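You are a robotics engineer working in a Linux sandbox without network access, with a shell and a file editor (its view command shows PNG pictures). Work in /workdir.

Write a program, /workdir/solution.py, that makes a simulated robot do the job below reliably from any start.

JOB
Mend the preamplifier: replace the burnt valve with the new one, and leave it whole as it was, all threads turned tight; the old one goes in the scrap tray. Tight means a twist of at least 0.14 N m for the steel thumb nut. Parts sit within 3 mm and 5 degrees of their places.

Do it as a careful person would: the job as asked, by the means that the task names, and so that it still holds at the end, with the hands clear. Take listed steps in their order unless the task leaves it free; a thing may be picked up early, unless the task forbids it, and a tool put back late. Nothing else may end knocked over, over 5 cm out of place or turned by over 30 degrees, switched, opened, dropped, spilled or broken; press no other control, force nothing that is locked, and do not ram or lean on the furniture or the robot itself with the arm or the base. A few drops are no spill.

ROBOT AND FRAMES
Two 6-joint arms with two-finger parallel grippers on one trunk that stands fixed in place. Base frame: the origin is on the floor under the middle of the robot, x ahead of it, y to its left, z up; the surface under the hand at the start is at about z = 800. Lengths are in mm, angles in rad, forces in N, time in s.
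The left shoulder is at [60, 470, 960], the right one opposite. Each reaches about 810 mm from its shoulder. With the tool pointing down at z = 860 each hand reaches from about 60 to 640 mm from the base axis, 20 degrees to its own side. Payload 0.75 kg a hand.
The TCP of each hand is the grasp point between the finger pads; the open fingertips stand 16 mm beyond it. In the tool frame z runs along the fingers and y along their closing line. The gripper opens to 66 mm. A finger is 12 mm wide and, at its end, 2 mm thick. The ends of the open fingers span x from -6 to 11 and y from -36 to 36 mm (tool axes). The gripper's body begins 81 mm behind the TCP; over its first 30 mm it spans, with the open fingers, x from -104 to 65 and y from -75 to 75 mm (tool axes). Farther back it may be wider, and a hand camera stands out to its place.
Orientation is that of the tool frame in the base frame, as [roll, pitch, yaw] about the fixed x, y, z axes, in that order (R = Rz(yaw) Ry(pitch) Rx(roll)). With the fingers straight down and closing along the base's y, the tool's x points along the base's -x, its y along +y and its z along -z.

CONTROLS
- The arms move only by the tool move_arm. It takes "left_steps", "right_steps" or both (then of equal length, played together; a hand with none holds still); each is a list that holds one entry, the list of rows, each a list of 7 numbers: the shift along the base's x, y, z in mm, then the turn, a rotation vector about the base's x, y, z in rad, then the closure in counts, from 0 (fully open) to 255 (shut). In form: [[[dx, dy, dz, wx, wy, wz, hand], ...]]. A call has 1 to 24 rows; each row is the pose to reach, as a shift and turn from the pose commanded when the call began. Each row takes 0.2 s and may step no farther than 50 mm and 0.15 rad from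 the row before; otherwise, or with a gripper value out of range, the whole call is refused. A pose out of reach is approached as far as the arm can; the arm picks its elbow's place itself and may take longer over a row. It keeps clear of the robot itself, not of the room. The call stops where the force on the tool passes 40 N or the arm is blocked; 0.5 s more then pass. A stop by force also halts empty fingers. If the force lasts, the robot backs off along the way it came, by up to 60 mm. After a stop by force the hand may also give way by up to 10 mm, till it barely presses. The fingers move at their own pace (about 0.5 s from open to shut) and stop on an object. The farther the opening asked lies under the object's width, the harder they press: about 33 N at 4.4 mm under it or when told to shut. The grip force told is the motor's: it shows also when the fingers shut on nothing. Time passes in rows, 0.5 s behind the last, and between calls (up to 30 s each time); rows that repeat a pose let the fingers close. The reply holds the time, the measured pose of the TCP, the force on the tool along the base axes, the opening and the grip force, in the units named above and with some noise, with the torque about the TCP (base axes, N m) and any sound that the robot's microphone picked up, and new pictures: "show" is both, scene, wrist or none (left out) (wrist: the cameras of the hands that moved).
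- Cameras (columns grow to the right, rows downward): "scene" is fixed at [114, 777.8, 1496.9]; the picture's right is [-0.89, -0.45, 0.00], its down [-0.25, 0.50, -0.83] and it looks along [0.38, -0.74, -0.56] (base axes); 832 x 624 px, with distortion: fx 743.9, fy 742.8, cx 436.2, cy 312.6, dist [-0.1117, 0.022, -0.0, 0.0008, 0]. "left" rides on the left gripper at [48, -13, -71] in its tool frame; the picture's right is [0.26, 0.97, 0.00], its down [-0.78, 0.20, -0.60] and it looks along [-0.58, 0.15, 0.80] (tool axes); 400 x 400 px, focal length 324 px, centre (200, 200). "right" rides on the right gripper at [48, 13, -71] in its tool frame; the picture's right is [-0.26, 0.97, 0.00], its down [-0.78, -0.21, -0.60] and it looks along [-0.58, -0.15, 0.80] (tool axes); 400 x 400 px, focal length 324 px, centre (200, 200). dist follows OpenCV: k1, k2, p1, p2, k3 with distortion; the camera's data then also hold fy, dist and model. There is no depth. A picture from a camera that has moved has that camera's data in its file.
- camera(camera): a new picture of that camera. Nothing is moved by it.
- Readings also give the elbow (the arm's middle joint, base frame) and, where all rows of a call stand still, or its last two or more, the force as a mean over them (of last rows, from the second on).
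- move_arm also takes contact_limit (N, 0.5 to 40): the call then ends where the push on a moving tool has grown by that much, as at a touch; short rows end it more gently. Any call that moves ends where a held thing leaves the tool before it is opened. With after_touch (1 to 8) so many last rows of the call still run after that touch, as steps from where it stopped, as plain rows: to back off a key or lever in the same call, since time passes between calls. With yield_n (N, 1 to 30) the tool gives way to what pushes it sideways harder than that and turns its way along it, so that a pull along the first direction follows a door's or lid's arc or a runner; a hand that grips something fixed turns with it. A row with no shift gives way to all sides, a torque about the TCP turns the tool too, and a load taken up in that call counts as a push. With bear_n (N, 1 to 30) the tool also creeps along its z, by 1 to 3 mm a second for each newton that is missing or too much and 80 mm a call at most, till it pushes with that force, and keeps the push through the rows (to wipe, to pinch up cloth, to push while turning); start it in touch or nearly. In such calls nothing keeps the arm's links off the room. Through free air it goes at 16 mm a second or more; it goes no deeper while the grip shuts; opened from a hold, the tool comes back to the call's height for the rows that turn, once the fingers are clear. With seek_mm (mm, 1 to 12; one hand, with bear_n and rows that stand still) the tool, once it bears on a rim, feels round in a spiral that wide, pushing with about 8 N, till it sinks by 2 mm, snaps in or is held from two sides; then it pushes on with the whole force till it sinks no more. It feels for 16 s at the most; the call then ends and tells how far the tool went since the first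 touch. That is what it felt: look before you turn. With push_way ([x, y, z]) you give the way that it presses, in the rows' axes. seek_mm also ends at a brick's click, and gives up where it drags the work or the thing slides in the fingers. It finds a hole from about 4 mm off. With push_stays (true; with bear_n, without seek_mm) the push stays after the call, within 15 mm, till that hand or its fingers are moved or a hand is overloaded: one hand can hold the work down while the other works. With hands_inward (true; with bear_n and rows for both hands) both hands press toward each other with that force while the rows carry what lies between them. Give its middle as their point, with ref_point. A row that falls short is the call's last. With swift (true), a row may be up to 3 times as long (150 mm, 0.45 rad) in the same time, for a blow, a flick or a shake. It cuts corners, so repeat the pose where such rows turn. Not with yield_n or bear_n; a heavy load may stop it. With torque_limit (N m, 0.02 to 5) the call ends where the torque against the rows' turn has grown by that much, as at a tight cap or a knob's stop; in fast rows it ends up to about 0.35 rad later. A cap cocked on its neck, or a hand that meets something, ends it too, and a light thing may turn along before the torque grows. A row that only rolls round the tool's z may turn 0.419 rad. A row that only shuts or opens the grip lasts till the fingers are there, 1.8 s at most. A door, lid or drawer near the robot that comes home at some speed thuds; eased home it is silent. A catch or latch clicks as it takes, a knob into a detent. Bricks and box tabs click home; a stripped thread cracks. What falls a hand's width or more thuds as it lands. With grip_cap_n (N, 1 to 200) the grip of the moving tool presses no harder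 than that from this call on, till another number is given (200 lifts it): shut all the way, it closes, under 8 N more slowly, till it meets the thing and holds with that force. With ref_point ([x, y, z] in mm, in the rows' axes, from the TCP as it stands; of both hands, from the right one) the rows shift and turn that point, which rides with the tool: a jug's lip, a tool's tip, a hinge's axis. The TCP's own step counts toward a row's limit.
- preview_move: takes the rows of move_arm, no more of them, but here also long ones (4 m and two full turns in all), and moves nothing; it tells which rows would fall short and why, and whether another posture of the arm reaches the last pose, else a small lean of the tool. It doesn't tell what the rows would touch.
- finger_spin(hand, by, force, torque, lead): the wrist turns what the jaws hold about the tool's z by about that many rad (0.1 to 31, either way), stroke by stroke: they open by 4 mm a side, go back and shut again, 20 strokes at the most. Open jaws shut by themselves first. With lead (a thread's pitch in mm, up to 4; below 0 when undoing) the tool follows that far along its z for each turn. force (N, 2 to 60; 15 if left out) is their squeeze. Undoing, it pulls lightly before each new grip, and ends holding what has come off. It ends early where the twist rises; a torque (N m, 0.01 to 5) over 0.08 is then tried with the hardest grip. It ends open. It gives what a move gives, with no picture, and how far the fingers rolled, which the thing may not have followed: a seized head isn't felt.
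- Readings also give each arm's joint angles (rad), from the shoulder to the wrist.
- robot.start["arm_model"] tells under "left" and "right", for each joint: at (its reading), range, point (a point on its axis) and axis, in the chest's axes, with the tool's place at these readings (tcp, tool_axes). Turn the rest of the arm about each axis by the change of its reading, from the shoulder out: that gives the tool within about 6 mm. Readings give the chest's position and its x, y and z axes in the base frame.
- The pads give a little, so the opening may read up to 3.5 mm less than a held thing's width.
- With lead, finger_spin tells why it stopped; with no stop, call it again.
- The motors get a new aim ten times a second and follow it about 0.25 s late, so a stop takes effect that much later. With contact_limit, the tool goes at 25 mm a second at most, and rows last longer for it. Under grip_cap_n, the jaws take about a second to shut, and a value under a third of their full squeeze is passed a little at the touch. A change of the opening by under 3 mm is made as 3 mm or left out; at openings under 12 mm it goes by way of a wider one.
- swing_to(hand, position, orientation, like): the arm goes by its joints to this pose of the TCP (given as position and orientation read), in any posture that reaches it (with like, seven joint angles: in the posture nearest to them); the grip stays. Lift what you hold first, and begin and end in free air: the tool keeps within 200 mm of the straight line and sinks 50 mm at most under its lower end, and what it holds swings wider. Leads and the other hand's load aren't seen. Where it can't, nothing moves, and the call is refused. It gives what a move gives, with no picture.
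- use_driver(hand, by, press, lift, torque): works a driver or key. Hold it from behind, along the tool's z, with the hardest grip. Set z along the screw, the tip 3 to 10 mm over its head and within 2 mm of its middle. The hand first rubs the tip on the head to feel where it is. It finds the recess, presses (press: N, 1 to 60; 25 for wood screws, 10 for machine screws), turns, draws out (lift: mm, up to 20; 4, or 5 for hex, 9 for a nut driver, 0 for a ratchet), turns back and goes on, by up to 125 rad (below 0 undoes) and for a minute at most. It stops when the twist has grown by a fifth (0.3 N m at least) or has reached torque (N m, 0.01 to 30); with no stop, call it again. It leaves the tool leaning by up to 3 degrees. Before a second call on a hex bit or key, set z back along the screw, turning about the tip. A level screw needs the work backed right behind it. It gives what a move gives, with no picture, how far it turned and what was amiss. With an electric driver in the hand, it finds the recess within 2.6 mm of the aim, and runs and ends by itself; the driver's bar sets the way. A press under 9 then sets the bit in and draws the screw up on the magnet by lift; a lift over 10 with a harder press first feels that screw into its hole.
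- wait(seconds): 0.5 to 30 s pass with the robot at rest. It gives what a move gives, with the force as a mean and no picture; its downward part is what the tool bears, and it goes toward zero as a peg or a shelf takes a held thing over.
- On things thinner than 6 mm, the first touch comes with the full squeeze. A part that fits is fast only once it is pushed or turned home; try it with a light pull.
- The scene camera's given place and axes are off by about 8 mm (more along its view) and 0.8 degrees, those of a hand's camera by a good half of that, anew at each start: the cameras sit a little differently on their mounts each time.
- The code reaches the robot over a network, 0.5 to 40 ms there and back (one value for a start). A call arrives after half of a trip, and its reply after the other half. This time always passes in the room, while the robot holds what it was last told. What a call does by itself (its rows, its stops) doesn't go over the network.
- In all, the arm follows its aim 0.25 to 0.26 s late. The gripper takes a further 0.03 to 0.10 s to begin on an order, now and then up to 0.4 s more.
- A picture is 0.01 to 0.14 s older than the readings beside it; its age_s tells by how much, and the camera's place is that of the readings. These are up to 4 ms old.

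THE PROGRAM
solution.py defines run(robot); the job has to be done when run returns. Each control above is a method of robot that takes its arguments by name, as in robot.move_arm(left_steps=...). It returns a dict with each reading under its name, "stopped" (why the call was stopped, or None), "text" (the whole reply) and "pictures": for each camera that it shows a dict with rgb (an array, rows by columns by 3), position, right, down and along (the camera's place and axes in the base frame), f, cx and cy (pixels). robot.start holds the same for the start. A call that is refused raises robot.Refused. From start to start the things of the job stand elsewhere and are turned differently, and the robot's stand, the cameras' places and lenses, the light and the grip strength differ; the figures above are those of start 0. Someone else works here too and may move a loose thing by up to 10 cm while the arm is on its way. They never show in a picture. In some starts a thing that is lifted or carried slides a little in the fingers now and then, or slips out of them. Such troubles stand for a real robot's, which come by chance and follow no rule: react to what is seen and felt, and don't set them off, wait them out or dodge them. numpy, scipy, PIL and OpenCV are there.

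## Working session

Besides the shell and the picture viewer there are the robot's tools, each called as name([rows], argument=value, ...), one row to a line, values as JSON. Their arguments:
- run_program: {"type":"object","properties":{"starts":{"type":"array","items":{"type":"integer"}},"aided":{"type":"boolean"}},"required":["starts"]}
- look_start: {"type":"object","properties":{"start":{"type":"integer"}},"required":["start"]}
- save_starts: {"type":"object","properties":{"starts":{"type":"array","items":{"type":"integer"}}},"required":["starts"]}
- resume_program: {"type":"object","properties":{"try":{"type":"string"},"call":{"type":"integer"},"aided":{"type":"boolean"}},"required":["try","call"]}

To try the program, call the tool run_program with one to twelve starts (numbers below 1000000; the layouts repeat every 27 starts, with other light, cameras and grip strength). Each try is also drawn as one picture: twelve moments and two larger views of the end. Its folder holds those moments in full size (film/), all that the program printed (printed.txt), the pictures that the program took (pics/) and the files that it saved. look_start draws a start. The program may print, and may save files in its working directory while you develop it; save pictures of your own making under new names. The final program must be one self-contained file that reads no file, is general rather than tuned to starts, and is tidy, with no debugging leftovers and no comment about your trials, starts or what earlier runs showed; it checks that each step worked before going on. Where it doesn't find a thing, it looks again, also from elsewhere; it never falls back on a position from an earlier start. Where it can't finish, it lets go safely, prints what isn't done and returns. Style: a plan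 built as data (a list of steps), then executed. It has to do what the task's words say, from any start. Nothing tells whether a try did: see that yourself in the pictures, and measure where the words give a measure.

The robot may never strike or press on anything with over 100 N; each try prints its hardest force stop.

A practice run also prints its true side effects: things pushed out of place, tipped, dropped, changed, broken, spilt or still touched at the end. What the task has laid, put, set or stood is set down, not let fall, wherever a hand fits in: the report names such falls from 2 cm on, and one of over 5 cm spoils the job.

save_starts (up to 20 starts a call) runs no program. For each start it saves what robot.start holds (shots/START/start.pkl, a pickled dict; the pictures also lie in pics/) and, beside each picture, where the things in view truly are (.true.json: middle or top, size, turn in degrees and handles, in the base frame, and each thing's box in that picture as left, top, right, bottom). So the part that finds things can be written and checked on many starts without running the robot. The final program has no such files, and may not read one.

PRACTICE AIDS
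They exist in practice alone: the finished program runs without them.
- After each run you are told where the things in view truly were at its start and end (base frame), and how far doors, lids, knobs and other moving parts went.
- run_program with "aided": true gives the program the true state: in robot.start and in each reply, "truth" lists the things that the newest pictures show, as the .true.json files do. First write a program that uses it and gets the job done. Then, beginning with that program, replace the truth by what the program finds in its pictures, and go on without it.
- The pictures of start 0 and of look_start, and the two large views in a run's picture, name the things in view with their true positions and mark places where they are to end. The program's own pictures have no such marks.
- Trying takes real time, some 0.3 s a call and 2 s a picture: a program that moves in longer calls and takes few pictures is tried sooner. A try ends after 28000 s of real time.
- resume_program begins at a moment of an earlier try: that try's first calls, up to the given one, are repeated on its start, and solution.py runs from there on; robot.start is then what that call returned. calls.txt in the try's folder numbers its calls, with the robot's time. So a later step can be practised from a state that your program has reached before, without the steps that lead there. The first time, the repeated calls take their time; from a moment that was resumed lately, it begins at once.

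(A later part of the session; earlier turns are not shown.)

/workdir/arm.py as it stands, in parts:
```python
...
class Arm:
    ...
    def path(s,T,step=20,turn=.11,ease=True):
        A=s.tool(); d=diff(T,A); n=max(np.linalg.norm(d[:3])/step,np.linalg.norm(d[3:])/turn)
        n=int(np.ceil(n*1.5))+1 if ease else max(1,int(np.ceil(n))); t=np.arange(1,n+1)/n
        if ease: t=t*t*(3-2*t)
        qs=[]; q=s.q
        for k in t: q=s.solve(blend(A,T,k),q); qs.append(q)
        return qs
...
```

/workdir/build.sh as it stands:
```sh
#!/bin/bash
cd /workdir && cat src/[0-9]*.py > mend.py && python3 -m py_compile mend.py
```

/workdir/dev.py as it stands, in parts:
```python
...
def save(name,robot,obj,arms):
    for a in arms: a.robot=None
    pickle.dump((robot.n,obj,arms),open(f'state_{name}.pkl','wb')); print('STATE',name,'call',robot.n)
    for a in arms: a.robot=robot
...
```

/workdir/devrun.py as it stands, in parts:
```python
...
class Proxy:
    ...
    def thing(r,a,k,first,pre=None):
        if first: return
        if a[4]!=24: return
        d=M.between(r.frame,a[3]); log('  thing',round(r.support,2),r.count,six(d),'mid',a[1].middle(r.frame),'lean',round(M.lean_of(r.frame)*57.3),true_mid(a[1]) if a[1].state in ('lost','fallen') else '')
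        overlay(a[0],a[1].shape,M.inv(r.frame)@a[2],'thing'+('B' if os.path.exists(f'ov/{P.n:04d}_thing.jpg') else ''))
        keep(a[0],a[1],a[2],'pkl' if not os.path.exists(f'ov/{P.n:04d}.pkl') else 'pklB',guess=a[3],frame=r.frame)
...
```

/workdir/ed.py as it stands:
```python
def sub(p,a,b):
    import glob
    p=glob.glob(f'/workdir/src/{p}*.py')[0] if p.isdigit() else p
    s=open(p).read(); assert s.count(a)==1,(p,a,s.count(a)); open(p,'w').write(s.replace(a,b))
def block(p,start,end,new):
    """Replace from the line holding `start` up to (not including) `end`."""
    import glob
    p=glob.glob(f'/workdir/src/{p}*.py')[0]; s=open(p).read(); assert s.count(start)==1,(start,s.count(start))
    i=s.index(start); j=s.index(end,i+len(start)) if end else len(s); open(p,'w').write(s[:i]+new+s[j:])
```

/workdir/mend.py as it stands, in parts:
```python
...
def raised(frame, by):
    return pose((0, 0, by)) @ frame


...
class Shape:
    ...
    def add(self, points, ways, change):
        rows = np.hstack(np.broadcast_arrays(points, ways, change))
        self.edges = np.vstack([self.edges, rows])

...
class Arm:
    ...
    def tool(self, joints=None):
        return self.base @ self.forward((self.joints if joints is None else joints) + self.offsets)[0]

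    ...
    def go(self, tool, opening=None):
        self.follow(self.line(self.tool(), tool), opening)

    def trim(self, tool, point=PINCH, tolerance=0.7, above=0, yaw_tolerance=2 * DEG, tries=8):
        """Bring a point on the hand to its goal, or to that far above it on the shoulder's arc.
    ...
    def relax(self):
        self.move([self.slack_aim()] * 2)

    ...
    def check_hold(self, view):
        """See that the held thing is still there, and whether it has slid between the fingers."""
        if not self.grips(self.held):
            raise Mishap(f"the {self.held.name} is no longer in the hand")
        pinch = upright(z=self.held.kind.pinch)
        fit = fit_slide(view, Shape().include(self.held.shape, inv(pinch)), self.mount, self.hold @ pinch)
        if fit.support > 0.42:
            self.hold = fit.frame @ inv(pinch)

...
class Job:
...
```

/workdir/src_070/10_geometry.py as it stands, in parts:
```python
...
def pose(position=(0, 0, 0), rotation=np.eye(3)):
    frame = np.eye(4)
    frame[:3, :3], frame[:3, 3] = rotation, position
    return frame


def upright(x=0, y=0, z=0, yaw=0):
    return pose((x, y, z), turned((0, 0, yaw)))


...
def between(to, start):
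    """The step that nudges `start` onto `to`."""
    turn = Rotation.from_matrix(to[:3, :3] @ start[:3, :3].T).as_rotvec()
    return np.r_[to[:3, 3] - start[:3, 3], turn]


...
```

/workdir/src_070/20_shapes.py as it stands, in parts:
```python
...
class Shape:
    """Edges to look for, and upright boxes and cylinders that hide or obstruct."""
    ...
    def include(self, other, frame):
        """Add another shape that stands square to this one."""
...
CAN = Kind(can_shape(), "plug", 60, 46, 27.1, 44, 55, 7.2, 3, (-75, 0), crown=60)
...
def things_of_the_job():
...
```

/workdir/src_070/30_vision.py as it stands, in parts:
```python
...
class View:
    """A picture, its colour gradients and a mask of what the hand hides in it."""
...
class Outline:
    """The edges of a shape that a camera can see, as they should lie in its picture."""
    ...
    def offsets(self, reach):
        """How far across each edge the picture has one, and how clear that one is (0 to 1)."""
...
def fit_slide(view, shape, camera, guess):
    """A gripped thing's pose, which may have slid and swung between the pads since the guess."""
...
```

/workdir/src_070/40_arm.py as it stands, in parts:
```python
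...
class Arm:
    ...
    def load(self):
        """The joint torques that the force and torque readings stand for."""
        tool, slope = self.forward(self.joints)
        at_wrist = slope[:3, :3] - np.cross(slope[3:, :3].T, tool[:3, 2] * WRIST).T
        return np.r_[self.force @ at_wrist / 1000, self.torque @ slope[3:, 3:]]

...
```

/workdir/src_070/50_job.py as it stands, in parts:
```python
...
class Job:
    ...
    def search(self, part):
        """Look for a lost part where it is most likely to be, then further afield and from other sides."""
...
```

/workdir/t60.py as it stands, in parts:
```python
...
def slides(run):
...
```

```bash
cd /workdir; cat > t99.py <<'E'
import pickle,json,numpy as np,cv2,mend as M
from PIL import Image
np.set_printoptions(precision=1,suppress=True,linewidth=200)
def six(d): return np.round(d*[1,1,1,57.3,57.3,57.3],1)
d=pickle.load(open('runs/087_start318/ov/0365.slide','rb'))
pinch=M.upright(z=M.CAN.pinch); shape=M.Shape().include(M.CAN.shape,M.inv(pinch))
def view_of(pic):
    v=M.View(pic)
    return v
def draw(view,frame,tag):
    im=(255*(np.clip(np.exp(view.tone)-25,0,255)/255.)**.6).astype(np.uint8); im=cv2.resize(im,None,fx=2,fy=2,interpolation=cv2.INTER_CUBIC)
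    o=M.Outline(view,shape,M.inv(frame)@d['mount']); off,w=o.offsets(2)
    for p,e,ww in zip(o.pixels,off,w): cv2.circle(im,tuple(np.round(p*32-8).astype(int)),20,(0,255,0) if ww>0 and abs(e)<1 else (255,0,0),-1,cv2.LINE_AA,4)
    im=im[40:460,260:580].copy(); cv2.putText(im,tag,(4,16),0,0.5,(255,255,0)); return im
ims=[]
pics=[('aided',d['pic'])]
for n in (416,418,594,767,943):
    p=json.load(open(f'runs/083_start318/pics/{n}_left.json')); p['rgb']=np.array(Image.open(f'runs/083_start318/pics/{n}_left.png').convert('RGB')); pics.append((str(n),p))
g=d['guess']; print('guess',g[:3,3],d['hidden'].sum())
for tag,p in pics:
    v=view_of(p); f=M.fit_slide(v,shape,d['mount'],g)
    print(tag,round(f.support,2),f.count,f.frame[:3,3],six(M.between(M.inv(g)@f.frame,np.eye(4))))
    ims.append(draw(v,f.frame,f'{tag} {f.support:.2f}'))
Image.fromarray(np.vstack([np.hstack(ims[:3]),np.hstack(ims[3:])])).save('v/a.png')
E
python3 t99.py
grep -h "slide" runs/069_*/trace.txt >/dev/null; python3 - <<'E'
import glob,re,pickle
import numpy as np
S={}
for f in glob.glob('/workdir/runs/069_*/trace.txt')+glob.glob('/workdir/runs/059_*/trace.txt'):
    name=None
    for l in open(f):
        m=re.search(r'lift (.*?) (left|right) pinch',l)
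        if m: name=m[1].split()[-1] if 'nut' in m[1] else m[1]
        m=re.search(r'slide (\S+) ',l)
        if m and name: S.setdefault(name,[]).append(float(m[1]))
for k,v in S.items(): print(k,len(v),np.percentile(v,[0,5,25,50,95]).round(2))
E
```

```text
guess [ 2.9  0.  10.1] 0
aided 0.49 110 [ 2.3 -0.   9.6] [ 0.6 -0.   0.5 -0.1 -1.1  0. ]
416 0.29 111 [ 2.6 -0.  10.3] [ 0.3 -0.  -0.2 -0.   0.  -0. ]
418 0.2 111 [ 2.6 -0.  10.4] [ 0.3 -0.  -0.2  0.  -0.1 -0. ]
594 0.22 111 [ 2.6 -0.  10.1] [ 0.2 -0.   0.1 -0.  -0.3  0. ]
767 0.6 110 [ 3.1 -0.1 17. ] [-0.1 -0.1 -6.9 -0.1 -3.4  0. ]
943 0.49 110 [ 3.9 -0.1 15.8] [-0.9 -0.1 -5.6 -0.1 -5.2  0. ]
nut 141 [0.4  0.51 0.62 0.69 0.86]
guard 81 [0.73 0.78 0.85 0.89 0.95]
can 69 [0.53 0.56 0.61 0.65 0.82]
burnt valve 35 [0.35 0.4  0.49 0.54 0.67]
new valve 50 [0.38 0.44 0.49 0.54 0.64]
```

View /workdir/v/a.png

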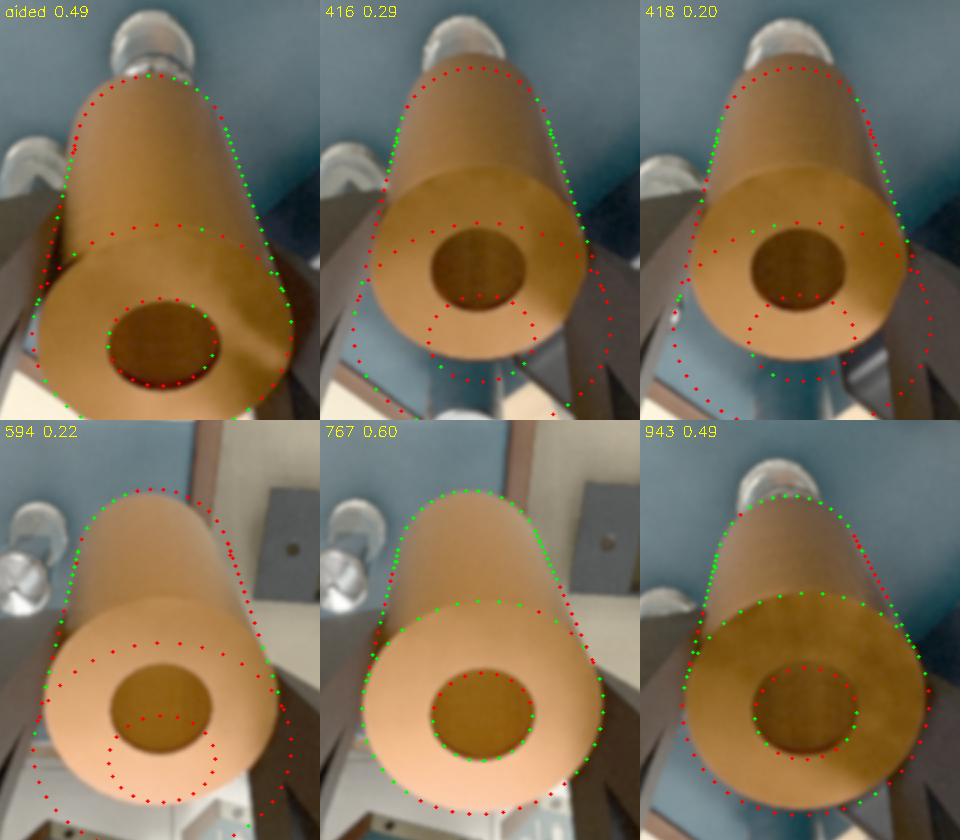

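```bash
cd /workdir; nproc; cat > t100.py <<'E'
import pickle,json,glob,sys,numpy as np,cv2,mend as M
from PIL import Image
from multiprocessing import Pool
np.set_printoptions(precision=1,suppress=True,linewidth=200)
def six(d): return np.round(d*[1,1,1,57.3,57.3,57.3],1)
T=M.things_of_the_job()
def setup(name):
    k=T[name].kind; pinch=M.upright(z=k.pinch); return M.Shape().include(k.shape,M.inv(pinch))
def one(f):
    d=pickle.load(open(f,'rb'))
    if 'nut' in d['name'] or d['name']=='guard': return None
    v=M.View(d['pic']); shape=setup(d['name']); g=d['guess']
    a=M.fit_slide(v,shape,d['mount'],g)
    b=M.fit_slide(v,shape,d['mount'],M.pose((0,0,12))@g)           # a wrong second guess
    # pretend that the part has slid 11 or 15 mm since the guess
    out=[]
    for s in (11,15):
        g2=M.pose((0,0,-s))@a.frame
        c=M.fit_slide(v,shape,d['mount'],g2); e=M.fit_slide(v,shape,d['mount'],M.pose((0,0,12))@g2)
        out+=[c.support,M.norm(c.frame[:3,3]-a.frame[:3,3]),e.support,M.norm(e.frame[:3,3]-a.frame[:3,3])]
    return (f,d['name'],a.support,(a.frame[:3,3]-g[:3,3])[2],b.support,M.norm(b.frame[:3,3]-a.frame[:3,3]),*out)
if __name__=='__main__':
    d=pickle.load(open('runs/087_start318/ov/0365.slide','rb'))
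    for n in (416,418,594,599):
        p=json.load(open(f'runs/083_start318/pics/{n}_left.json')); p['rgb']=np.array(Image.open(f'runs/083_start318/pics/{n}_left.png').convert('RGB'))
        f=M.fit_slide(M.View(p),setup('can'),d['mount'],M.pose((0,0,12))@d['guess']); print(n,round(f.support,2),six(M.between(f.frame,d['guess'])))
    fs=sorted(glob.glob('runs/069_*/ov/*.slide')+glob.glob('runs/059_*/ov/*.slide')+glob.glob('runs/087_*/ov/*.slide'))
    with Pool(4) as p: R=[r for r in p.map(one,fs,4) if r]
    pickle.dump(R,open('v/slides.pkl','wb'))
    for name in ('can','burnt valve','new valve'):
        a=np.array([r[2:] for r in R if r[1]==name]); q=[0,5,50,95,100]
        print(name,len(a)); 
        for i,t in enumerate(['right support','dz','second support','second dist','s11 first sup','dist','s11 second sup','dist','s15 first sup','dist','s15 second sup','dist']): print('   ',t.ljust(16),np.percentile(a[:,i],q).round(2).tolist())
E
OMP_NUM_THREADS=1 timeout 560 python3 t100.py
```

```text
2
416 0.71 [-0.2  0.  15.1 -0.  -0.8  0. ]
418 0.76 [-0.3  0.  15.2 -0.  -0.8 -0. ]
594 0.66 [-1.2 -0.  10.8  0.  -3.1 -0. ]
599 0.39 [ 0.2  0.  11.3  0.   0.  -0. ]
can 72
    right support    [0.44, 0.54, 0.65, 0.82, 0.86]
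    dz               [-1.7, -0.85, -0.03, 1.08, 3.9]
    second support   [0.18, 0.25, 0.35, 0.42, 0.47]
    second dist      [6.11, 10.7, 11.8, 13.06, 14.03]
    s11 first sup    [0.18, 0.2, 0.27, 0.33, 0.36]
    dist             [10.4, 10.5, 10.8, 11.31, 11.47]
    s11 second sup   [0.44, 0.56, 0.66, 0.82, 0.87]
    dist             [0.03, 0.05, 0.17, 0.78, 2.23]
    s15 first sup    [0.2, 0.21, 0.28, 0.36, 0.38]
    dist             [12.81, 13.55, 14.69, 15.39, 15.45]
    s15 second sup   [0.4, 0.55, 0.65, 0.8, 0.83]
    dist             [0.04, 0.07, 0.3, 0.7, 1.05]
burnt valve 37
    right support    [0.35, 0.4, 0.54, 0.67, 0.73]
    dz               [-1.54, -1.45, -0.37, 1.18, 1.67]
    second support   [0.1, 0.13, 0.26, 0.35, 0.4]
    second dist      [8.21, 9.7, 11.93, 13.23, 13.6]
    s11 first sup    [0.13, 0.16, 0.22, 0.31, 0.36]
    dist             [5.6, 10.22, 10.84, 11.24, 11.41]
    s11 second sup   [0.34, 0.41, 0.55, 0.66, 0.68]
    dist             [0.03, 0.06, 0.21, 1.24, 1.71]
    s15 first sup    [0.11, 0.16, 0.23, 0.3, 0.35]
    dist             [13.37, 14.42, 14.95, 16.56, 17.33]
    s15 second sup   [0.38, 0.39, 0.52, 0.67, 0.71]
    dist             [0.12, 0.37, 0.8, 1.8, 2.28]
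new valve 52
    right support    [0.38, 0.44, 0.53, 0.63, 0.65]
    dz               [-2.89, -1.43, -0.02, 0.85, 2.95]
    second support   [0.16, 0.18, 0.28, 0.38, 0.39]
    second dist      [7.48, 7.54, 10.19, 13.11, 19.14]
    s11 first sup    [0.14, 0.18, 0.29, 0.4, 0.44]
    dist             [5.54, 5.81, 8.08, 11.29, 11.63]
    s11 second sup   [0.43, 0.45, 0.55, 0.66, 0.69]
    dist             [0.02, 0.05, 0.31, 1.13, 1.18]
    s15 first sup    [0.13, 0.15, 0.26, 0.33, 0.38]
    dist             [8.49, 9.32, 14.79, 18.29, 18.97]
    s15 second sup   [0.34, 0.41, 0.51, 0.61, 0.64]
    dist             [0.23, 0.27, 0.73, 1.77, 1.95]
```

```bash
cd /workdir; python3 - <<'E'
import pickle,numpy as np
R=pickle.load(open('v/slides.pkl','rb'))
a=np.array([r[2:] for r in R])
print('wrong second minus right first',np.percentile(a[:,2]-a[:,0],[50,95,100]).round(2))
for i in (4,8): print('right second minus wrong first',np.percentile(a[:,i+2]-a[:,i],[0,5,50]).round(2), 'first max',a[:,i].max().round(2))
from ed import *
sub('40','''        fit = fit_slide(view, Shape().include(self.held.shape, inv(pinch)), self.mount, self.hold @ pinch)
        if fit.support > 0.42:''','''        shape, guess = Shape().include(self.held.shape, inv(pinch)), self.hold @ pinch
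        fit = fit_slide(view, shape, self.mount, guess)
        if fit.support < 0.48 and self.held.kind.height > 40:   # a tall part can slide far and still be held
            fit = max(fit, fit_slide(view, shape, self.mount, pose((0, 0, 12)) @ guess), key=lambda fit: fit.support)
        if fit.support > 0.42:''')
E
./build.sh; diff final_070.py mend.py; awk 'length>120' mend.py
cat > high_test.py <<'E'
"""Dev: grip tall loose parts too high without telling the program."""
import devrun, mend as M
def run(robot,resume,until):
    shut=M.Job.shut; done=set()
    def high(job,arm,thing):
        cheat=thing.kind.height>40 and thing.state=='loose' and thing.name not in done
        if cheat: done.add(thing.name); goal=arm.tool()@M.pose((0,0,-14)); arm.go(goal); arm.trim(goal); arm.relax()
        shut(job,arm,thing)
        if cheat: arm.hold=M.pose((0,0,-14))@arm.hold
    M.Job.shut=high
    devrun.run(robot,resume=resume,until=until,attempts=6)
E
cat > solution.py <<'E'
import sys; sys.path.insert(0,'/workdir')
def run(robot):
    import high_test
    high_test.run(robot,('087_start318',6),8)
E
grep "STEP 6" runs/087_start318/trace.txt runs/069_start209/trace.txt runs/069_start203/trace.txt
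```

```text
wrong second minus right first [-0.29 -0.11  0.01]
right second minus wrong first [-0.01  0.16  0.35] first max 0.44
right second minus wrong first [0.1  0.18 0.32] first max 0.38
1120c1120,1123
<         fit = fit_slide(view, Shape().include(self.held.shape, inv(pinch)), self.mount, self.hold @ pinch)
---
>         shape, guess = Shape().include(self.held.shape, inv(pinch)), self.hold @ pinch
>         fit = fit_slide(view, shape, self.mount, guess)
>         if fit.support < 0.48 and self.held.kind.height > 40:   # a tall part can slide far and still be held
>             fit = max(fit, fit_slide(view, shape, self.mount, pose((0, 0, 12)) @ guess), key=lambda fit: fit.support)
runs/087_start318/trace.txt: 311   469 STEP 6 put_on new valve
runs/069_start209/trace.txt: 272   435 STEP 6 put_on new valve
runs/069_start203/trace.txt: 260   419 STEP 6 put_on new valve
```

resume_program(try="087_start318", call=311, aided=true)

```text
start 318: the program ran to its end; ended at 1568 s after 525 calls; force stops 0; side effects: none; picture: runs/091_start318/film.png
truly, at the start (base frame, mm): valve guard middle [490.0, 165.0, 933.0], turned -90.0 degrees; tall valve middle [490.0, 215.0, 898.0], turned -90.0 degrees; tall valve middle [490.0, 115.0, 898.0], turned -90.0 degrees; new valve middle [410.0, -45.0, 846.0], turned 90.0 degrees; screening can middle [490.0, 165.0, 891.0], turned -90.0 degrees; steel thumb nut middle [490.0, 255.0, 949.0], turned -90.0 degrees; steel thumb nut middle [490.0, 75.0, 949.0], turned -90.0 degrees; scrap tray top [496.0, -86.0, 819.0], turned -97.0 degrees; scrap tray middle [496.0, -86.0, 828.0], turned -97.0 degrees; preamplifier chassis middle [514.0, 165.0, 884.0], turned -90.0 degrees; repair board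 middle [480.0, 195.0, 813.0], turned -90.0 degrees
truly, at the end (base frame, mm): valve guard middle [503.0, 416.0, 823.0], turned -91.0 degrees; tall valve middle [493.0, 214.0, 898.0], turned -90.0 degrees; tall valve middle [493.0, 114.0, 898.0], turned -90.0 degrees; new valve middle [531.0, 134.0, 871.0], turned 176.0 degrees; screening can middle [398.0, 215.0, 845.0], turned -75.0 degrees; steel thumb nut middle [432.0, 352.0, 822.0], turned 37.0 degrees; steel thumb nut middle [435.0, 483.0, 822.0], turned 10.0 degrees; burnt valve middle [500.0, -89.0, 829.0], turned 42.0 degrees; scrap tray top [496.0, -86.0, 819.0], turned -97.0 degrees; map sheet middle [450.0, -530.0, 800.0], its own corners [[555.0, -381.0, 800.0], [345.0, -381.0, 800.0], [345.0, -678.0, 800.0], [555.0, -678.0, 800.0]], 100% lying open; repair board middle [480.0, 195.0, 813.0], turned -90.0 degrees; preamplifier chassis middle [517.0, 164.0, 884.0], turned -90.0 degrees
put_on new valve: the new valve does not meet its seat
put_on new valve: the new valve does not snap in
put_on new valve: the new valve is not where it was
put_on new valve: the new valve is nowhere to be seen
put_on new valve: the new valve is nowhere to be seen
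put_on new valve: no hand can get at the new valve
NOT DONE ('put_on', 'new valve')
calls 836 time 1567.5 real 1173
```

```bash
cd /workdir; d=$(ls -d runs/*_start318 | tail -1); echo $d; grep -v "trim\|pull -9\|land\|sight\|thing" $d/trace.txt | cut -c1-150 | head -70
```

```text
runs/091_start318
 311   470 STEP 6 put_on new valve
 323   490   take new valve left pinch [ -82.2 -208.8  843.9] yaw -60 tilt 13 [-6.7  7.1 -1.2] 30.0 [([410.0, -45.0, 846.0], 90.0, 0)]
 331   499   shut new valve left pinch [ -84.8 -205.2  856.4] yaw -60 tilt 13 [-7.3 10.7  0.6] 19.2 
 332   500   lift new valve left pinch [ -84.7 -204.7  868.2] yaw -60 tilt 13 [ 1.3 -1.6 -6.9] 19.2 
 335   507   slide 0.29 [-1.2 -0.  -5.5  0.  -1.3  0. ] err (array([ -0.7,  -3.9, -12.7]), 1)
 335   507   slide 0.34 [ 0.1 -0.  -0.3  0.   0.1 -0. ] err (array([ -0.7,  -3.9, -12.7]), 1)
 337   509   slide 0.18 [-0.3 -0.  -0.2  0.   0.2 -0. ] err (array([  0.1,  -4.3, -11.9]), 1)
 337   509   slide 0.34 [ 0.3 -0.  -0.6  0.   0.6 -0. ] err (array([  0.1,  -4.3, -11.9]), 1)
 338   511   hover new valve left pinch [  1.7  -0.8 904.2] yaw -90 tilt 13 [ 2.7 -1.  10. ] 19.2 
 346   520   touch 12.0 [ 5.   5.5 12.   0.9 -0.9  0.3] seat [10.5 -5. ]
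 346   520 MISHAP the new valve does not meet its seat
 351   529   slide 0.27 [-1.7 -0.  -4.3  0.  -0.2  0. ] err (array([  0.1,  -0. , -12.4]), 15)
 351   529   slide 0.40 [-0.1 -0.   0.8 -0.  -0.7  0. ] err (array([  0.1,  -0. , -12.4]), 15)
 354   536   slide 0.28 [-1.  -0.  -5.2 -0.  -1.6  0. ] err (array([ -0.1,  -3.8, -12. ]), 2)
 354   536   slide 0.38 [-0.4 -0.   0.3 -0.   0.7 -0. ] err (array([ -0.1,  -3.8, -12. ]), 2)
 356   538   slide 0.19 [ 0.1  0.   0.1 -0.   0.1  0. ] err (array([ -0.5,  -3.5, -11.9]), 4)
 356   538   slide 0.42 [-0.2 -0.  -0.7 -0.  -0.3 -0. ] err (array([ -0.5,  -3.5, -11.9]), 4)
 357   541   hover new valve left pinch [ -0.4   1.7 903.2] yaw -90 tilt 13 [10.9 -5.6  2.1] 19.2 
 365   550   touch 7.4 [10.3 -4.6  7.4  0.  -0.3  2. ] seat [  0.4 -10.3]
 374   560   touch 3.1 [ 0.1  3.1  3.1  0.3  0.1 -0.1] seat [ 3.1 -0.1]
 381   568   touch 3.0 [-0.1  1.5  3.  -0.1  0.3 -0.3] seat [1.8 0.8]
 388   576   touch 2.9 [-0.6  0.9  2.9  0.1  0.4 -0.6] seat [0.2 0.4]
 392   581   touch 3.0 [ 0.2  1.1  3.   0.1  0.1 -0.2] seat [ 1.8 -1.2]
 399   589   touch 3.2 [-0.3  0.5  3.2 -0.2  0.3 -0.1] seat [0.3 2.1]
 408   600   touch 2.0 [ 0.6  0.6  2.   0.4 -0.  -0.8] seat [-0.  -2.4]
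 412   604   touch 2.6 [ 0.3  0.8  2.6 -0.3  0.7 -0.2] seat [2.  0.3]
 417   610   touch 2.8 [ 0.3  1.1  2.8 -0.2  0.3  0.1] seat [-0.1  0.9]
 426   621   touch 2.2 [-0.2  1.1  2.2 -0.1  0.9 -1. ] seat [ 1.6 -2.3]
 435   631   touch 2.9 [ 1.1  1.2  2.9 -0.1  0.1  0.6] seat [1.8 1.5]
 444   642   touch 2.4 [-1.   1.1  2.4  0.2  0.2 -0.6] seat [-0.3 -0.3]
 452   651   touch 2.4 [ 0.   0.3  2.4  0.1 -0.1 -0.2] seat [ 1.9 -1. ]
 461   661   touch 2.8 [ 1.3  1.7  2.8 -0.2  0.4  0.3] seat [0.8 1.6]
 468   670   touch 1.2 [ 0.3  0.2  1.2 -0.2  0.3 -0.3] seat [-0.2 -3.6]
 472   674   touch 2.8 [-0.2  1.3  2.8 -0.5  0.2  0.6] seat [2.9 2.3]
 476   679   touch 2.3 [ 0.7  0.5  2.3 -0.6  0.3  0.4] seat [-1.4 -0.2]
 482   686   touch 2.0 [ 0.3  0.6  2.  -0.3 -0.3  0.5] seat [ 1.9 -3.2]
 489   694   touch -2.6 [-2.6  2.3 -2.6 -0.6  0.8  1. ] seat [2.4 6.5]
 489   694   enter new valve left pinch [  2.7   7.4 897.2] yaw -89 tilt 12 [ 4.5 -1.3 13.1] 18.9 
 490   695   pull -10 [  2.7   7.3 897.1] [-3.9  2.3 13.2] 18.9 lifting -13.8
 491   696   pull -12 [  2.7   7.4 897.1] [-2.4  0.8 15.1] 18.9 lifting -15.0
 492   697   pull -14 [  2.6   7.4 897.1] [-6.9  2.  18.1] 18.9 lifting -19.1
 493   698   pull -16 [  2.6   7.4 897. ] [-0.1 -0.2 20.4] 18.9 lifting -19.4
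 494   699   pull -18 [  2.7   7.3 897. ] [ 4.  -2.5 26.7] 18.9 lifting -24.1
 495   700   pull -20 [  2.7   7.3 896.8] [ 6.4 -3.8 30.1] 18.9 lifting -26.6
 496   701   pull -22 [  2.5   6.5 896.3] [10.9 -6.5 32.4] 18.9 lifting -27.4
 499   704   release new valve left pinch [  2.6   7.8 935.6] yaw -89 tilt 11 [-0.3 -1.1 -6.8] 30.0 
 507   714   pull -10 [ -2.5   3.1 907. ] [ 2.1 -1.7  5.1] 11.8 lifting -4.3
 509   716 MISHAP the new valve does not snap in
 516   729 MISHAP the new valve is not where it was
 523   741   joint    1 0.2 mid [ -6.7   2.1 891.3] z [-0.0, -0.06, 1.0] [([38.0, -30.0, 871.0], 90)]
 523   741   joint sq 1 0.28 mid [-10.7   3.4 885.9] z [-0.0, 0.0, 1.0] [([38.0, -30.0, 871.0], 90)]
 523   741   joint    1 0.27 mid [ -5.8   1.1 891.6] z [0.07, 0.02, -1.0] [([38.0, -30.0, 871.0], 90)]
 523   741   joint sq 1 0.2 mid [ -3.6   1.  885.9] z [0.0, 0.0, -1.0] [([38.0, -30.0, 871.0], 90)]
 525   746   joint    2 0.21 mid [ -8.1   3.1 882.6] z [-0.08, 0.07, 0.99] [([38.0, -30.0, 871.0], 90)]
 525   746   joint sq 2 0.13 mid [ -7.7   2.8 885.9] z [0.0, -0.0, 1.0] [([38.0, -30.0, 871.0], 90)]
 525   746   joint    2 0.19 mid [ -4.4   0.9 886.1] z [0.06, 0.01, -1.0] [([38.0, -30.0, 871.0], 90)]
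 525   746   joint sq 2 0.15 mid [ -3.5   1.  885.9] z [0.0, 0.0, -1.0] [([38.0, -30.0, 871.0], 90)]
 527   752   likely 1.9 [([102.0, 55.0, 870.0], 90)] [([38.0, -30.0, 871.0], 90)]
 529   757   joint    1 0.1 mid [113.2  36.9 920.2] z [0.39, 0.92, 0.02] [([38.0, -30.0, 871.0], 90)]
 529   757   joint    1 0.07 mid [105.2  31.8 918.7] z [0.16, -0.99, -0.05] [([38.0, -30.0, 871.0], 90)]
 529   757   joint sq 1 0.12 mid [105.5  26.6 919.3] z [0.16, -0.99, -0.0] [([38.0, -30.0, 871.0], 90)]
 529   757   joint    1 0.13 mid [112.8  35.5 923.1] z [0.66, 0.75, 0.03] [([38.0, -30.0, 871.0], 90)]
 529   757   joint    1 0.11 mid [115.   37.8 921.6] z [-0.3, -0.95, 0.04] [([38.0, -30.0, 871.0], 90)]
 529   757   joint    1 0.08 mid [109.9  37.  921.1] z [-0.19, 0.98, 0.02] [([38.0, -30.0, 871.0], 90)]
 529   757   joint    1 0.15 mid [113.5  41.1 922.4] z [-0.61, -0.79, 0.04] [([38.0, -30.0, 871.0], 90)]
 531   760   joint    1 0.4 mid [ 37.3 -30.7 872.4] z [-0.03, -1.0, 0.02] [([38.0, -30.0, 871.0], 90)]
 531   760   joint sq 1 0.39 mid [ 38.3 -31.3 869.7] z [-0.02, -1.0, -0.0] [([38.0, -30.0, 871.0], 90)]
 531   760   joint    1 0.4 mid [ 40.2 -31.2 869.4] z [-0.13, -0.99, 0.01] [([38.0, -30.0, 871.0], 90)]
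 531   760   joint sq 1 0.38 mid [ 41.1 -31.2 869.7] z [-0.09, -1.0, -0.0] [([38.0, -30.0, 871.0], 90)]
 531   760   joint    1 0.36 mid [ 38.2 -29.5 872.4] z [0.09, 1.0, -0.03] [([38.0, -30.0, 871.0], 90)]
```

```bash
cd /workdir; python3 - <<'E'
from ed import *
sub('40','''        if fit.support < 0.48 and self.held.kind.height > 40:   # a tall part can slide far and still be held
            fit = max(fit, fit_slide(view, shape, self.mount, pose((0, 0, 12)) @ guess), key=lambda fit: fit.support)
        if fit.support > 0.42:
            self.hold = fit.frame @ inv(pinch)
''','''        if fit.support > 0.42:
            self.hold = fit.frame @ inv(pinch)
        if fit.support < 0.48 and self.held.kind.height > 40:   # a tall part can slide far and still be held
            lower = fit_slide(view, shape, self.mount, guess @ upright(z=-12))
            if lower.support > max(fit.support + 0.04, 0.3):
                self.hold = lower.frame @ inv(pinch)
''')
E
./build.sh; diff final_070.py mend.py
cat > high_test.py <<'E'
"""Dev: grip tall loose parts too high without telling the program."""
import devrun, mend as M
def run(robot,resume,until,by=14,names=('new valve','can')):
    shut=M.Job.shut; done=set()
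    def high(job,arm,thing):
        cheat=thing.name in names and thing.state=='loose' and thing.name not in done
        if cheat: done.add(thing.name); goal=M.raised(arm.tool(),by); arm.go(goal); arm.trim(goal); arm.relax()
        shut(job,arm,thing)
        if cheat: arm.hold=arm.hold@M.upright(z=by)
    M.Job.shut=high
    devrun.run(robot,resume=resume,until=until,attempts=3)
E
cat solution.py
cat > t101.py <<'E'
import pickle,glob,numpy as np,mend as M
from multiprocessing import Pool
T=M.things_of_the_job()
def one(f):
    d=pickle.load(open(f,'rb')); k=T[d['name']].kind
    if k.height<40: return None
    shape=M.Shape().include(k.shape,M.inv(M.upright(z=k.pinch))); v=M.View(d['pic'])
    a=M.fit_slide(v,shape,d['mount'],d['guess'])
    if a.support>=0.48: return (f,d['name'],a.support,0)
    return (f,d['name'],a.support,M.fit_slide(v,shape,d['mount'],d['guess']@M.upright(z=-12)).support)
if __name__=='__main__':
    fs=sorted(f for r in ('05[0-9]','069','087') for f in glob.glob(f'runs/{r}_*/ov/*.slide'))
    with Pool(2) as p: R=[r for r in p.map(one,fs,4) if r]
    print(len(R),'pictures;',sum(r[3]>0 for r in R),'with a second guess')
    for r in sorted(R,key=lambda r:r[2]-r[3])[:8]: print(r[0],r[1],round(r[2],2),round(r[3],2))
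E
OMP_NUM_THREADS=1 timeout 550 python3 t101.py
```

```text
1120c1120,1121
<         fit = fit_slide(view, Shape().include(self.held.shape, inv(pinch)), self.mount, self.hold @ pinch)
---
>         shape, guess = Shape().include(self.held.shape, inv(pinch)), self.hold @ pinch
>         fit = fit_slide(view, shape, self.mount, guess)
1122a1124,1127
>         if fit.support < 0.48 and self.held.kind.height > 40:   # a tall part can slide far and still be held
>             lower = fit_slide(view, shape, self.mount, guess @ upright(z=-12))
>             if lower.support > max(fit.support + 0.04, 0.3):
>                 self.hold = lower.frame @ inv(pinch)
import sys; sys.path.insert(0,'/workdir')
def run(robot):
    import high_test
    high_test.run(robot,('087_start318',6),8)
197 pictures; 24 with a second guess
runs/069_start209/ov/0442.slide new valve 0.38 0.4
runs/069_start209/ov/0445.slide new valve 0.44 0.39
runs/087_start318/ov/0367.slide can 0.44 0.35
runs/069_start202/ov/0258.slide burnt valve 0.43 0.32
runs/059_start62/ov/0244.slide burnt valve 0.46 0.35
runs/069_start209/ov/0447.slide new valve 0.47 0.34
runs/059_start64/ov/0311.slide new valve 0.45 0.31
runs/059_start64/ov/0259.slide burnt valve 0.35 0.21
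```

resume_program(try="087_start318", call=311, aided=true)

```text
start 318: the program ran to its end; ended at 567 s after 76 calls; force stops 0; side effects: none; picture: runs/092_start318/film.png
truly, at the start (base frame, mm): valve guard middle [490.0, 165.0, 933.0], turned -90.0 degrees; tall valve middle [490.0, 215.0, 898.0], turned -90.0 degrees; tall valve middle [490.0, 115.0, 898.0], turned -90.0 degrees; new valve middle [410.0, -45.0, 846.0], turned 90.0 degrees; screening can middle [490.0, 165.0, 891.0], turned -90.0 degrees; steel thumb nut middle [490.0, 255.0, 949.0], turned -90.0 degrees; steel thumb nut middle [490.0, 75.0, 949.0], turned -90.0 degrees; scrap tray top [496.0, -86.0, 819.0], turned -97.0 degrees; scrap tray middle [496.0, -86.0, 828.0], turned -97.0 degrees; preamplifier chassis middle [514.0, 165.0, 884.0], turned -90.0 degrees; repair board middle [480.0, 195.0, 813.0], turned -90.0 degrees
truly, at the end (base frame, mm): valve guard middle [503.0, 417.0, 823.0], turned -91.0 degrees; tall valve middle [492.0, 214.0, 898.0], turned -90.0 degrees; tall valve middle [492.0, 114.0, 898.0], turned -90.0 degrees; new valve middle [493.0, 164.0, 889.0], turned 59.0 degrees; screening can middle [492.0, 164.0, 891.0], turned -90.0 degrees; steel thumb nut middle [431.0, 352.0, 822.0], turned 37.0 degrees; steel thumb nut middle [435.0, 483.0, 822.0], turned 10.0 degrees; preamplifier chassis middle [517.0, 164.0, 884.0], turned -90.0 degrees; repair board middle [480.0, 195.0, 813.0], turned -90.0 degrees; preamplifier leaflet middle [739.0, 286.0, 933.0], turned -90.0 degrees; scrap tray middle [496.0, -86.0, 828.0], turned -97.0 degrees; map sheet middle [450.0, -530.0, 800.0], its own corners [[555.0, -381.0, 800.0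], [345.0, -381.0, 800.0], [345.0, -678.0, 800.0], [555.0, -678.0, 800.0]], 100% lying open
DONE
calls 387 time 567.0 real 132
```

```bash
cd /workdir; d=$(ls -d runs/*_start318 | tail -1); echo $d; grep -v "trim\|pull -9\|land\|sight\|thing\|joint\|likely" $d/trace.txt | cut -c1-140 | head -70
```

```text
runs/092_start318
 311   470 STEP 6 put_on new valve
 321   488   take new valve left pinch [ -82.1 -208.9  844.5] yaw -60 tilt 13 [-11.2  13.9  -1.3] 30.0 [([410.0, -45.0, 846.0], 90.0, 0)]
 324   491   shut new valve left pinch [ -81.9 -209.2  861.8] yaw -60 tilt 13 [-12.5  17.3   0. ] 19.2 
 325   492   lift new valve left pinch [ -81.7 -208.8  870.7] yaw -60 tilt 13 [ 1.3 -3.  -6.8] 19.2 
 328   498   slide 0.19 [ 0.6 -0.  -0.1 -0.  -0.9  0. ] err (array([ -1.5,  -0.6, -12.1]), 1)
 328   498   slide 0.36 [-0.3  0.   1.1 -0.   0.7  0. ] err (array([ -1.5,  -0.6, -12.1]), 1)
 330   500   slide 0.34 [-0.  -0.  -0.8  0.   0.7 -0. ] err (array([ 0.5, -1.7, -0.6]), 2)
 330   500   slide 0.26 [ 2.  -0.   4.5 -0.   1.  -0. ] err (array([ 0.5, -1.7, -0.6]), 2)
 331   502   hover new valve left pinch [ -1.   -2.1 915.7] yaw -90 tilt 14 [ 1.9 -0.6  4.7] 19.2 
 337   509   touch 1.0 [ 0.7  1.4  1.  -0.  -0.1  0.7] seat [ 6.4 -0.7]
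 343   516   touch -1.4 [-0.2 -0.3 -1.4 -0.7  0.6 -0.5] seat [-0.3  0.2]
 343   516   enter new valve left pinch [  0.1  -0.3 907.6] yaw -90 tilt 13 [ 7.1 -3.8 12.2] 19.2 
 344   517   pull -10 [  0.1  -0.2 906.3] [-3.8  1.  10.7] 19.2 lifting -11.2
 345   518   pull -12 [  0.   -0.4 905.8] [ 2.4 -2.1 15.6] 19.2 lifting -13.9
 346   519   pull -14 [ -0.1  -0.3 905.1] [-4.1  1.3 15.7] 19.2 lifting -16.1
 347   520    ! heard: snap
 347   520   pull -16 [ -0.6   0.1 901.6] [-2.2  0.4 14.8] 19.2 lifting -14.7
 350   523   release new valve left pinch [ -2.4   1.9 934.6] yaw -91 tilt 12 [ 0.7 -0.2 -6.5] 30.0 
 350   523 STEP 7 put_on can
 362   538   take can left pinch [-94.3  52.3 861.1] yaw -45 tilt 0 [-0.5  0.1  0.2] 44.0 [([398.0, 215.0, 845.0], -75.0, 0)]
 366   543   shut can left pinch [-95.2  51.6 875.2] yaw -45 tilt 0 [-0.4  0.7  0.5] 27.0 
 367   544   lift can left pinch [-95.1  52.2 926.3] yaw -45 tilt 0 [-0.1 -1.1 -7.2] 27.0 
 370   548   slide 0.32 [ 0.7 -0.   0.  -0.  -0.6  0. ] err (array([  0.1,  -0.9, -13.7]), 1)
 370   548   slide 0.64 [ 0.9 -0.  -1.  -0.  -0.6  0. ] err (array([  0.1,  -0.9, -13.7]), 1)
 372   550   slide 0.62 [ 0.2  0.  -0.1 -0.  -0.2 -0. ] err (array([-0.4, -1. , -0.5]), 1)
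 376   555   hover can left pinch [  0.7  -0.5 933.9] yaw -60 tilt 0 [ 0.5 -1.1  3.7] 27.0 
 379   559   touch -5.6 [-1.3 -0.3 -5.6 -0.6  1.1  0.2] seat [-0.9  1. ]
 379   559   enter can left pinch [ -0.1   0.6 921.5] yaw -60 tilt 2 [-5.7  4.3  9.2] 27.4 
 380   560   pull -10 [ -0.2   0.7 921.3] [ 9.6 -6.6 17.8] 27.0 lifting -14.0
 381   561   pull -12 [ -0.1   0.7 921.2] [-4.2  2.2 16.8] 27.0 lifting -18.3
 382   562   pull -14 [ -0.1   0.7 921. ] [-9.7  6.2 17.6] 27.0 lifting -21.2
 383   563   pull -16 [ -0.2   0.8 920.9] [-1.3  0.7 22. ] 27.0 lifting -22.4
 384   564    ! heard: snap
 384   564   pull -18 [ -0.4  -0.3 919.2] [-6.9  4.5 17.9] 27.0 lifting -20.4
 387   567   release can left pinch [  0.2  -0.5 944.2] yaw -60 tilt 1 [ 1.8 -1.7 -6.2] 44.0 
```

```bash
cd /workdir; cat > solution.py <<'E'
import sys; sys.path.insert(0,'/workdir')
def run(robot):
    import high_test
    high_test.run(robot,('069_start209',6),8,by=11)
E
```

```text
(no output)
```

resume_program(try="069_start209", call=272, aided=true)

```text
start 209: the program ran to its end; ended at 783 s after 294 calls; force stops 0; side effects: none; picture: runs/093_start209/film.png
truly, at the start (base frame, mm): valve guard middle [390.0, 65.0, 933.0], turned -90.0 degrees; tall valve middle [390.0, 115.0, 898.0], turned -90.0 degrees; tall valve middle [390.0, 15.0, 898.0], turned -90.0 degrees; new valve middle [310.0, -145.0, 846.0], turned 90.0 degrees; screening can middle [390.0, 65.0, 891.0], turned -90.0 degrees; steel thumb nut middle [390.0, 155.0, 949.0], turned -90.0 degrees; steel thumb nut middle [390.0, -25.0, 949.0], turned -90.0 degrees; scrap tray top [440.0, -155.0, 819.0], turned 90.0 degrees; preamplifier chassis middle [414.0, 65.0, 884.0], turned -90.0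 degrees; scrap tray middle [440.0, -155.0, 828.0], turned 90.0 degrees; repair board middle [380.0, 95.0, 813.0], turned -90.0 degrees
truly, at the end (base frame, mm): valve guard middle [386.0, 320.0, 823.0], turned -89.0 degrees; tall valve middle [388.0, 117.0, 898.0], turned -89.0 degrees; tall valve middle [391.0, 17.0, 898.0], turned -89.0 degrees; new valve middle [390.0, 67.0, 889.0], turned 105.0 degrees; screening can middle [390.0, 67.0, 891.0], turned -91.0 degrees; steel thumb nut middle [326.0, 253.0, 822.0], turned 35.0 degrees; preamplifier chassis middle [414.0, 67.0, 884.0], turned -89.0 degrees; repair board middle [380.0, 95.0, 813.0], turned -90.0 degrees; scrap tray middle [440.0, -155.0, 828.0], turned 90.0 degrees; preamplifier leaflet middle [647.0, 223.0, 933.0], turned -89.0 degrees; map sheet middle [350.0, -630.0, 800.0], its own corners [[455.0, -481.0, 800.0], [245.0, -481.0, 800.0], [245.0, -778.0, 800.0], [455.0, -778.0, 800.0]], 100% lying open
put_on new valve: the new valve does not go onto its seat
DONE
calls 566 time 783.4 real 617
```

```bash
cd /workdir; cp mend.py solution.py; d=$(ls -d runs/*_start209 | tail -1); echo $d; grep "STEP\|slide\|touch\|heard\|MISHAP" $d/trace.txt | cut -c1-120 | head -50
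```

```text
runs/093_start209
 272   435 STEP 6 put_on new valve
 298   467   slide 0.39 [-2.4  0.  -6.1  0.  -0.9 -0. ] err (array([  0.5,   0.3, -10.3]), 1)
 298   467   slide 0.58 [-0.  -0.   2.2  0.   0.1 -0. ] err (array([  0.5,   0.3, -10.3]), 1)
 300   469   slide 0.54 [-0.1  0.   0.1  0.   0.1 -0. ] err (array([ 1. ,  0.2, -0.5]), 0)
 309   480   touch 0.8 [ 1.2 -0.8  0.8 -0.3 -0.6  1.1] seat [-3.   3.2]
 318   490   touch 2.2 [ 2.1  0.1  2.2 -0.3 -0.4 -0.2] seat [1.  1.9]
 327   501   touch 2.1 [ 3.3 -0.9  2.1 -0.2 -0.4  0.3] seat [1.8 2. ]
 336   511   touch -0.3 [ 1.2  1.2 -0.3 -0.   0.3 -0.1] seat [0.2 1.4]
 343   519   touch -0.4 [ 0.7  0.1 -0.4 -0.  -0.1  0.1] seat [0.2 1.8]
 351   528   touch 1.5 [ 0.3  0.3  1.5 -0.3  0.5  0.4] seat [-0.9 -1.3]
 360   539   touch 1.9 [ 0.5 -0.4  1.9  0.2 -0.2  0.1] seat [2.  1.5]
 367   547   touch -0.4 [ 0.6 -0.  -0.4 -0.2  0.5  0.6] seat [-1.   0.6]
 376   557   touch 2.5 [ 0.9 -1.6  2.5 -0.3  0.1 -0.4] seat [ 2.3 -1.7]
 385   568   touch 2.4 [ 3.7 -0.5  2.4 -0.1 -0.9  0.4] seat [3.1 5.3]
 390   573   touch 1.9 [ 1.1  0.3  1.9 -0.1  0.4  0.5] seat [-1.6 -0.9]
 399   584   touch 2.2 [ 2.8 -0.6  2.2 -0.1 -0.7  0.3] seat [3.8 2.5]
 405   591   touch -0.1 [ 0.1 -0.6 -0.1 -0.   0.2  0.4] seat [-0.3  1.3]
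 414   601   touch 1.9 [ 0.7 -0.6  1.9 -0.2  0.6 -0.2] seat [ 0.2 -2.6]
 423   611   touch 1.9 [ 2.9 -0.3  1.9 -0.  -1.  -0.2] seat [3.7 5. ]
 431   621   touch -0.1 [ 0.2 -0.2 -0.1 -0.2  1.   0.6] seat [-2.1 -1. ]
 440   631   touch 1.5 [ 3.1 -0.6  1.5 -0.2 -0.5 -0.2] seat [3.5 1. ]
 449   642   touch 1.4 [ 1.7 -0.2  1.4 -0.  -1.2  0.8] seat [1.4 4.6]
 458   652   touch 1.3 [ 1.2 -0.8  1.3 -0.3  0.9  0.2] seat [-0.7 -2.8]
 459   653 MISHAP the new valve does not go onto its seat
 464   660   slide 0.62 [-0.5 -0.  -0.7 -0.  -0.2 -0. ] err (array([ 0.8,  0. , -1.2]), 11)
 467   667   slide 0.55 [-0. -0.  0. -0.  0. -0.] err (array([ 0.3, -1. , -0.7]), 2)
 469   669   slide 0.59 [-0.1  0.   0.1 -0.   0.3  0. ] err (array([0.4, 0.4, 0.1]), 0)
 478   679   touch 0.2 [ 1.2 -0.2  0.2  0.   0.3 -0. ] seat [-3.6  3.5]
 487   690   touch -2.5 [ 0.2  0.5 -2.5  0.2  0.3 -0.7] seat [-0.4  0.4]
 491   693    ! heard: snap
 494   697 STEP 7 put_on can
 517   730   slide 0.15 [-0.4 -0.  -0.4 -0.   0.1  0. ] err (array([  1. ,  -2.8, -10.5]), 0)
 517   730   slide 0.67 [ 1.5  0.   1.1 -0.  -0.   0. ] err (array([  1. ,  -2.8, -10.5]), 0)
 519   732   slide 0.75 [ 0.2  0.1 -0.   0.1 -0.1 -0. ] err (array([ 0.6, -0.8,  0.3]), 0)
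 526   741   touch 0.2 [ 0.7  1.7  0.2 -0.2  0.3 -0.1] seat [1.9 0.3]
 530   745   touch 0.3 [-0.5  0.3  0.3 -0.   0.3 -0.2] seat [-0.1  1.4]
 539   756   touch -6.6 [ 0.   0.8 -6.6  0.2  0.8 -0.6] seat [ 0.1 -0.1]
 564   781    ! heard: snap
```

```bash
cd /workdir && cmp mend.py solution.py && echo same && wc -l solution.py && diff final_070.py solution.py; ls runs | tail -5
```

```text
same
1953 solution.py
1120c1120,1121
<         fit = fit_slide(view, Shape().include(self.held.shape, inv(pinch)), self.mount, self.hold @ pinch)
---
>         shape, guess = Shape().include(self.held.shape, inv(pinch)), self.hold @ pinch
>         fit = fit_slide(view, shape, self.mount, guess)
1122a1124,1127
>         if fit.support < 0.48 and self.held.kind.height > 40:   # a tall part can slide far and still be held
>             lower = fit_slide(view, shape, self.mount, guess @ upright(z=-12))
>             if lower.support > max(fit.support + 0.04, 0.3):
>                 self.hold = lower.frame @ inv(pinch)
089_start318
090_start318
091_start318
092_start318
093_start209
```

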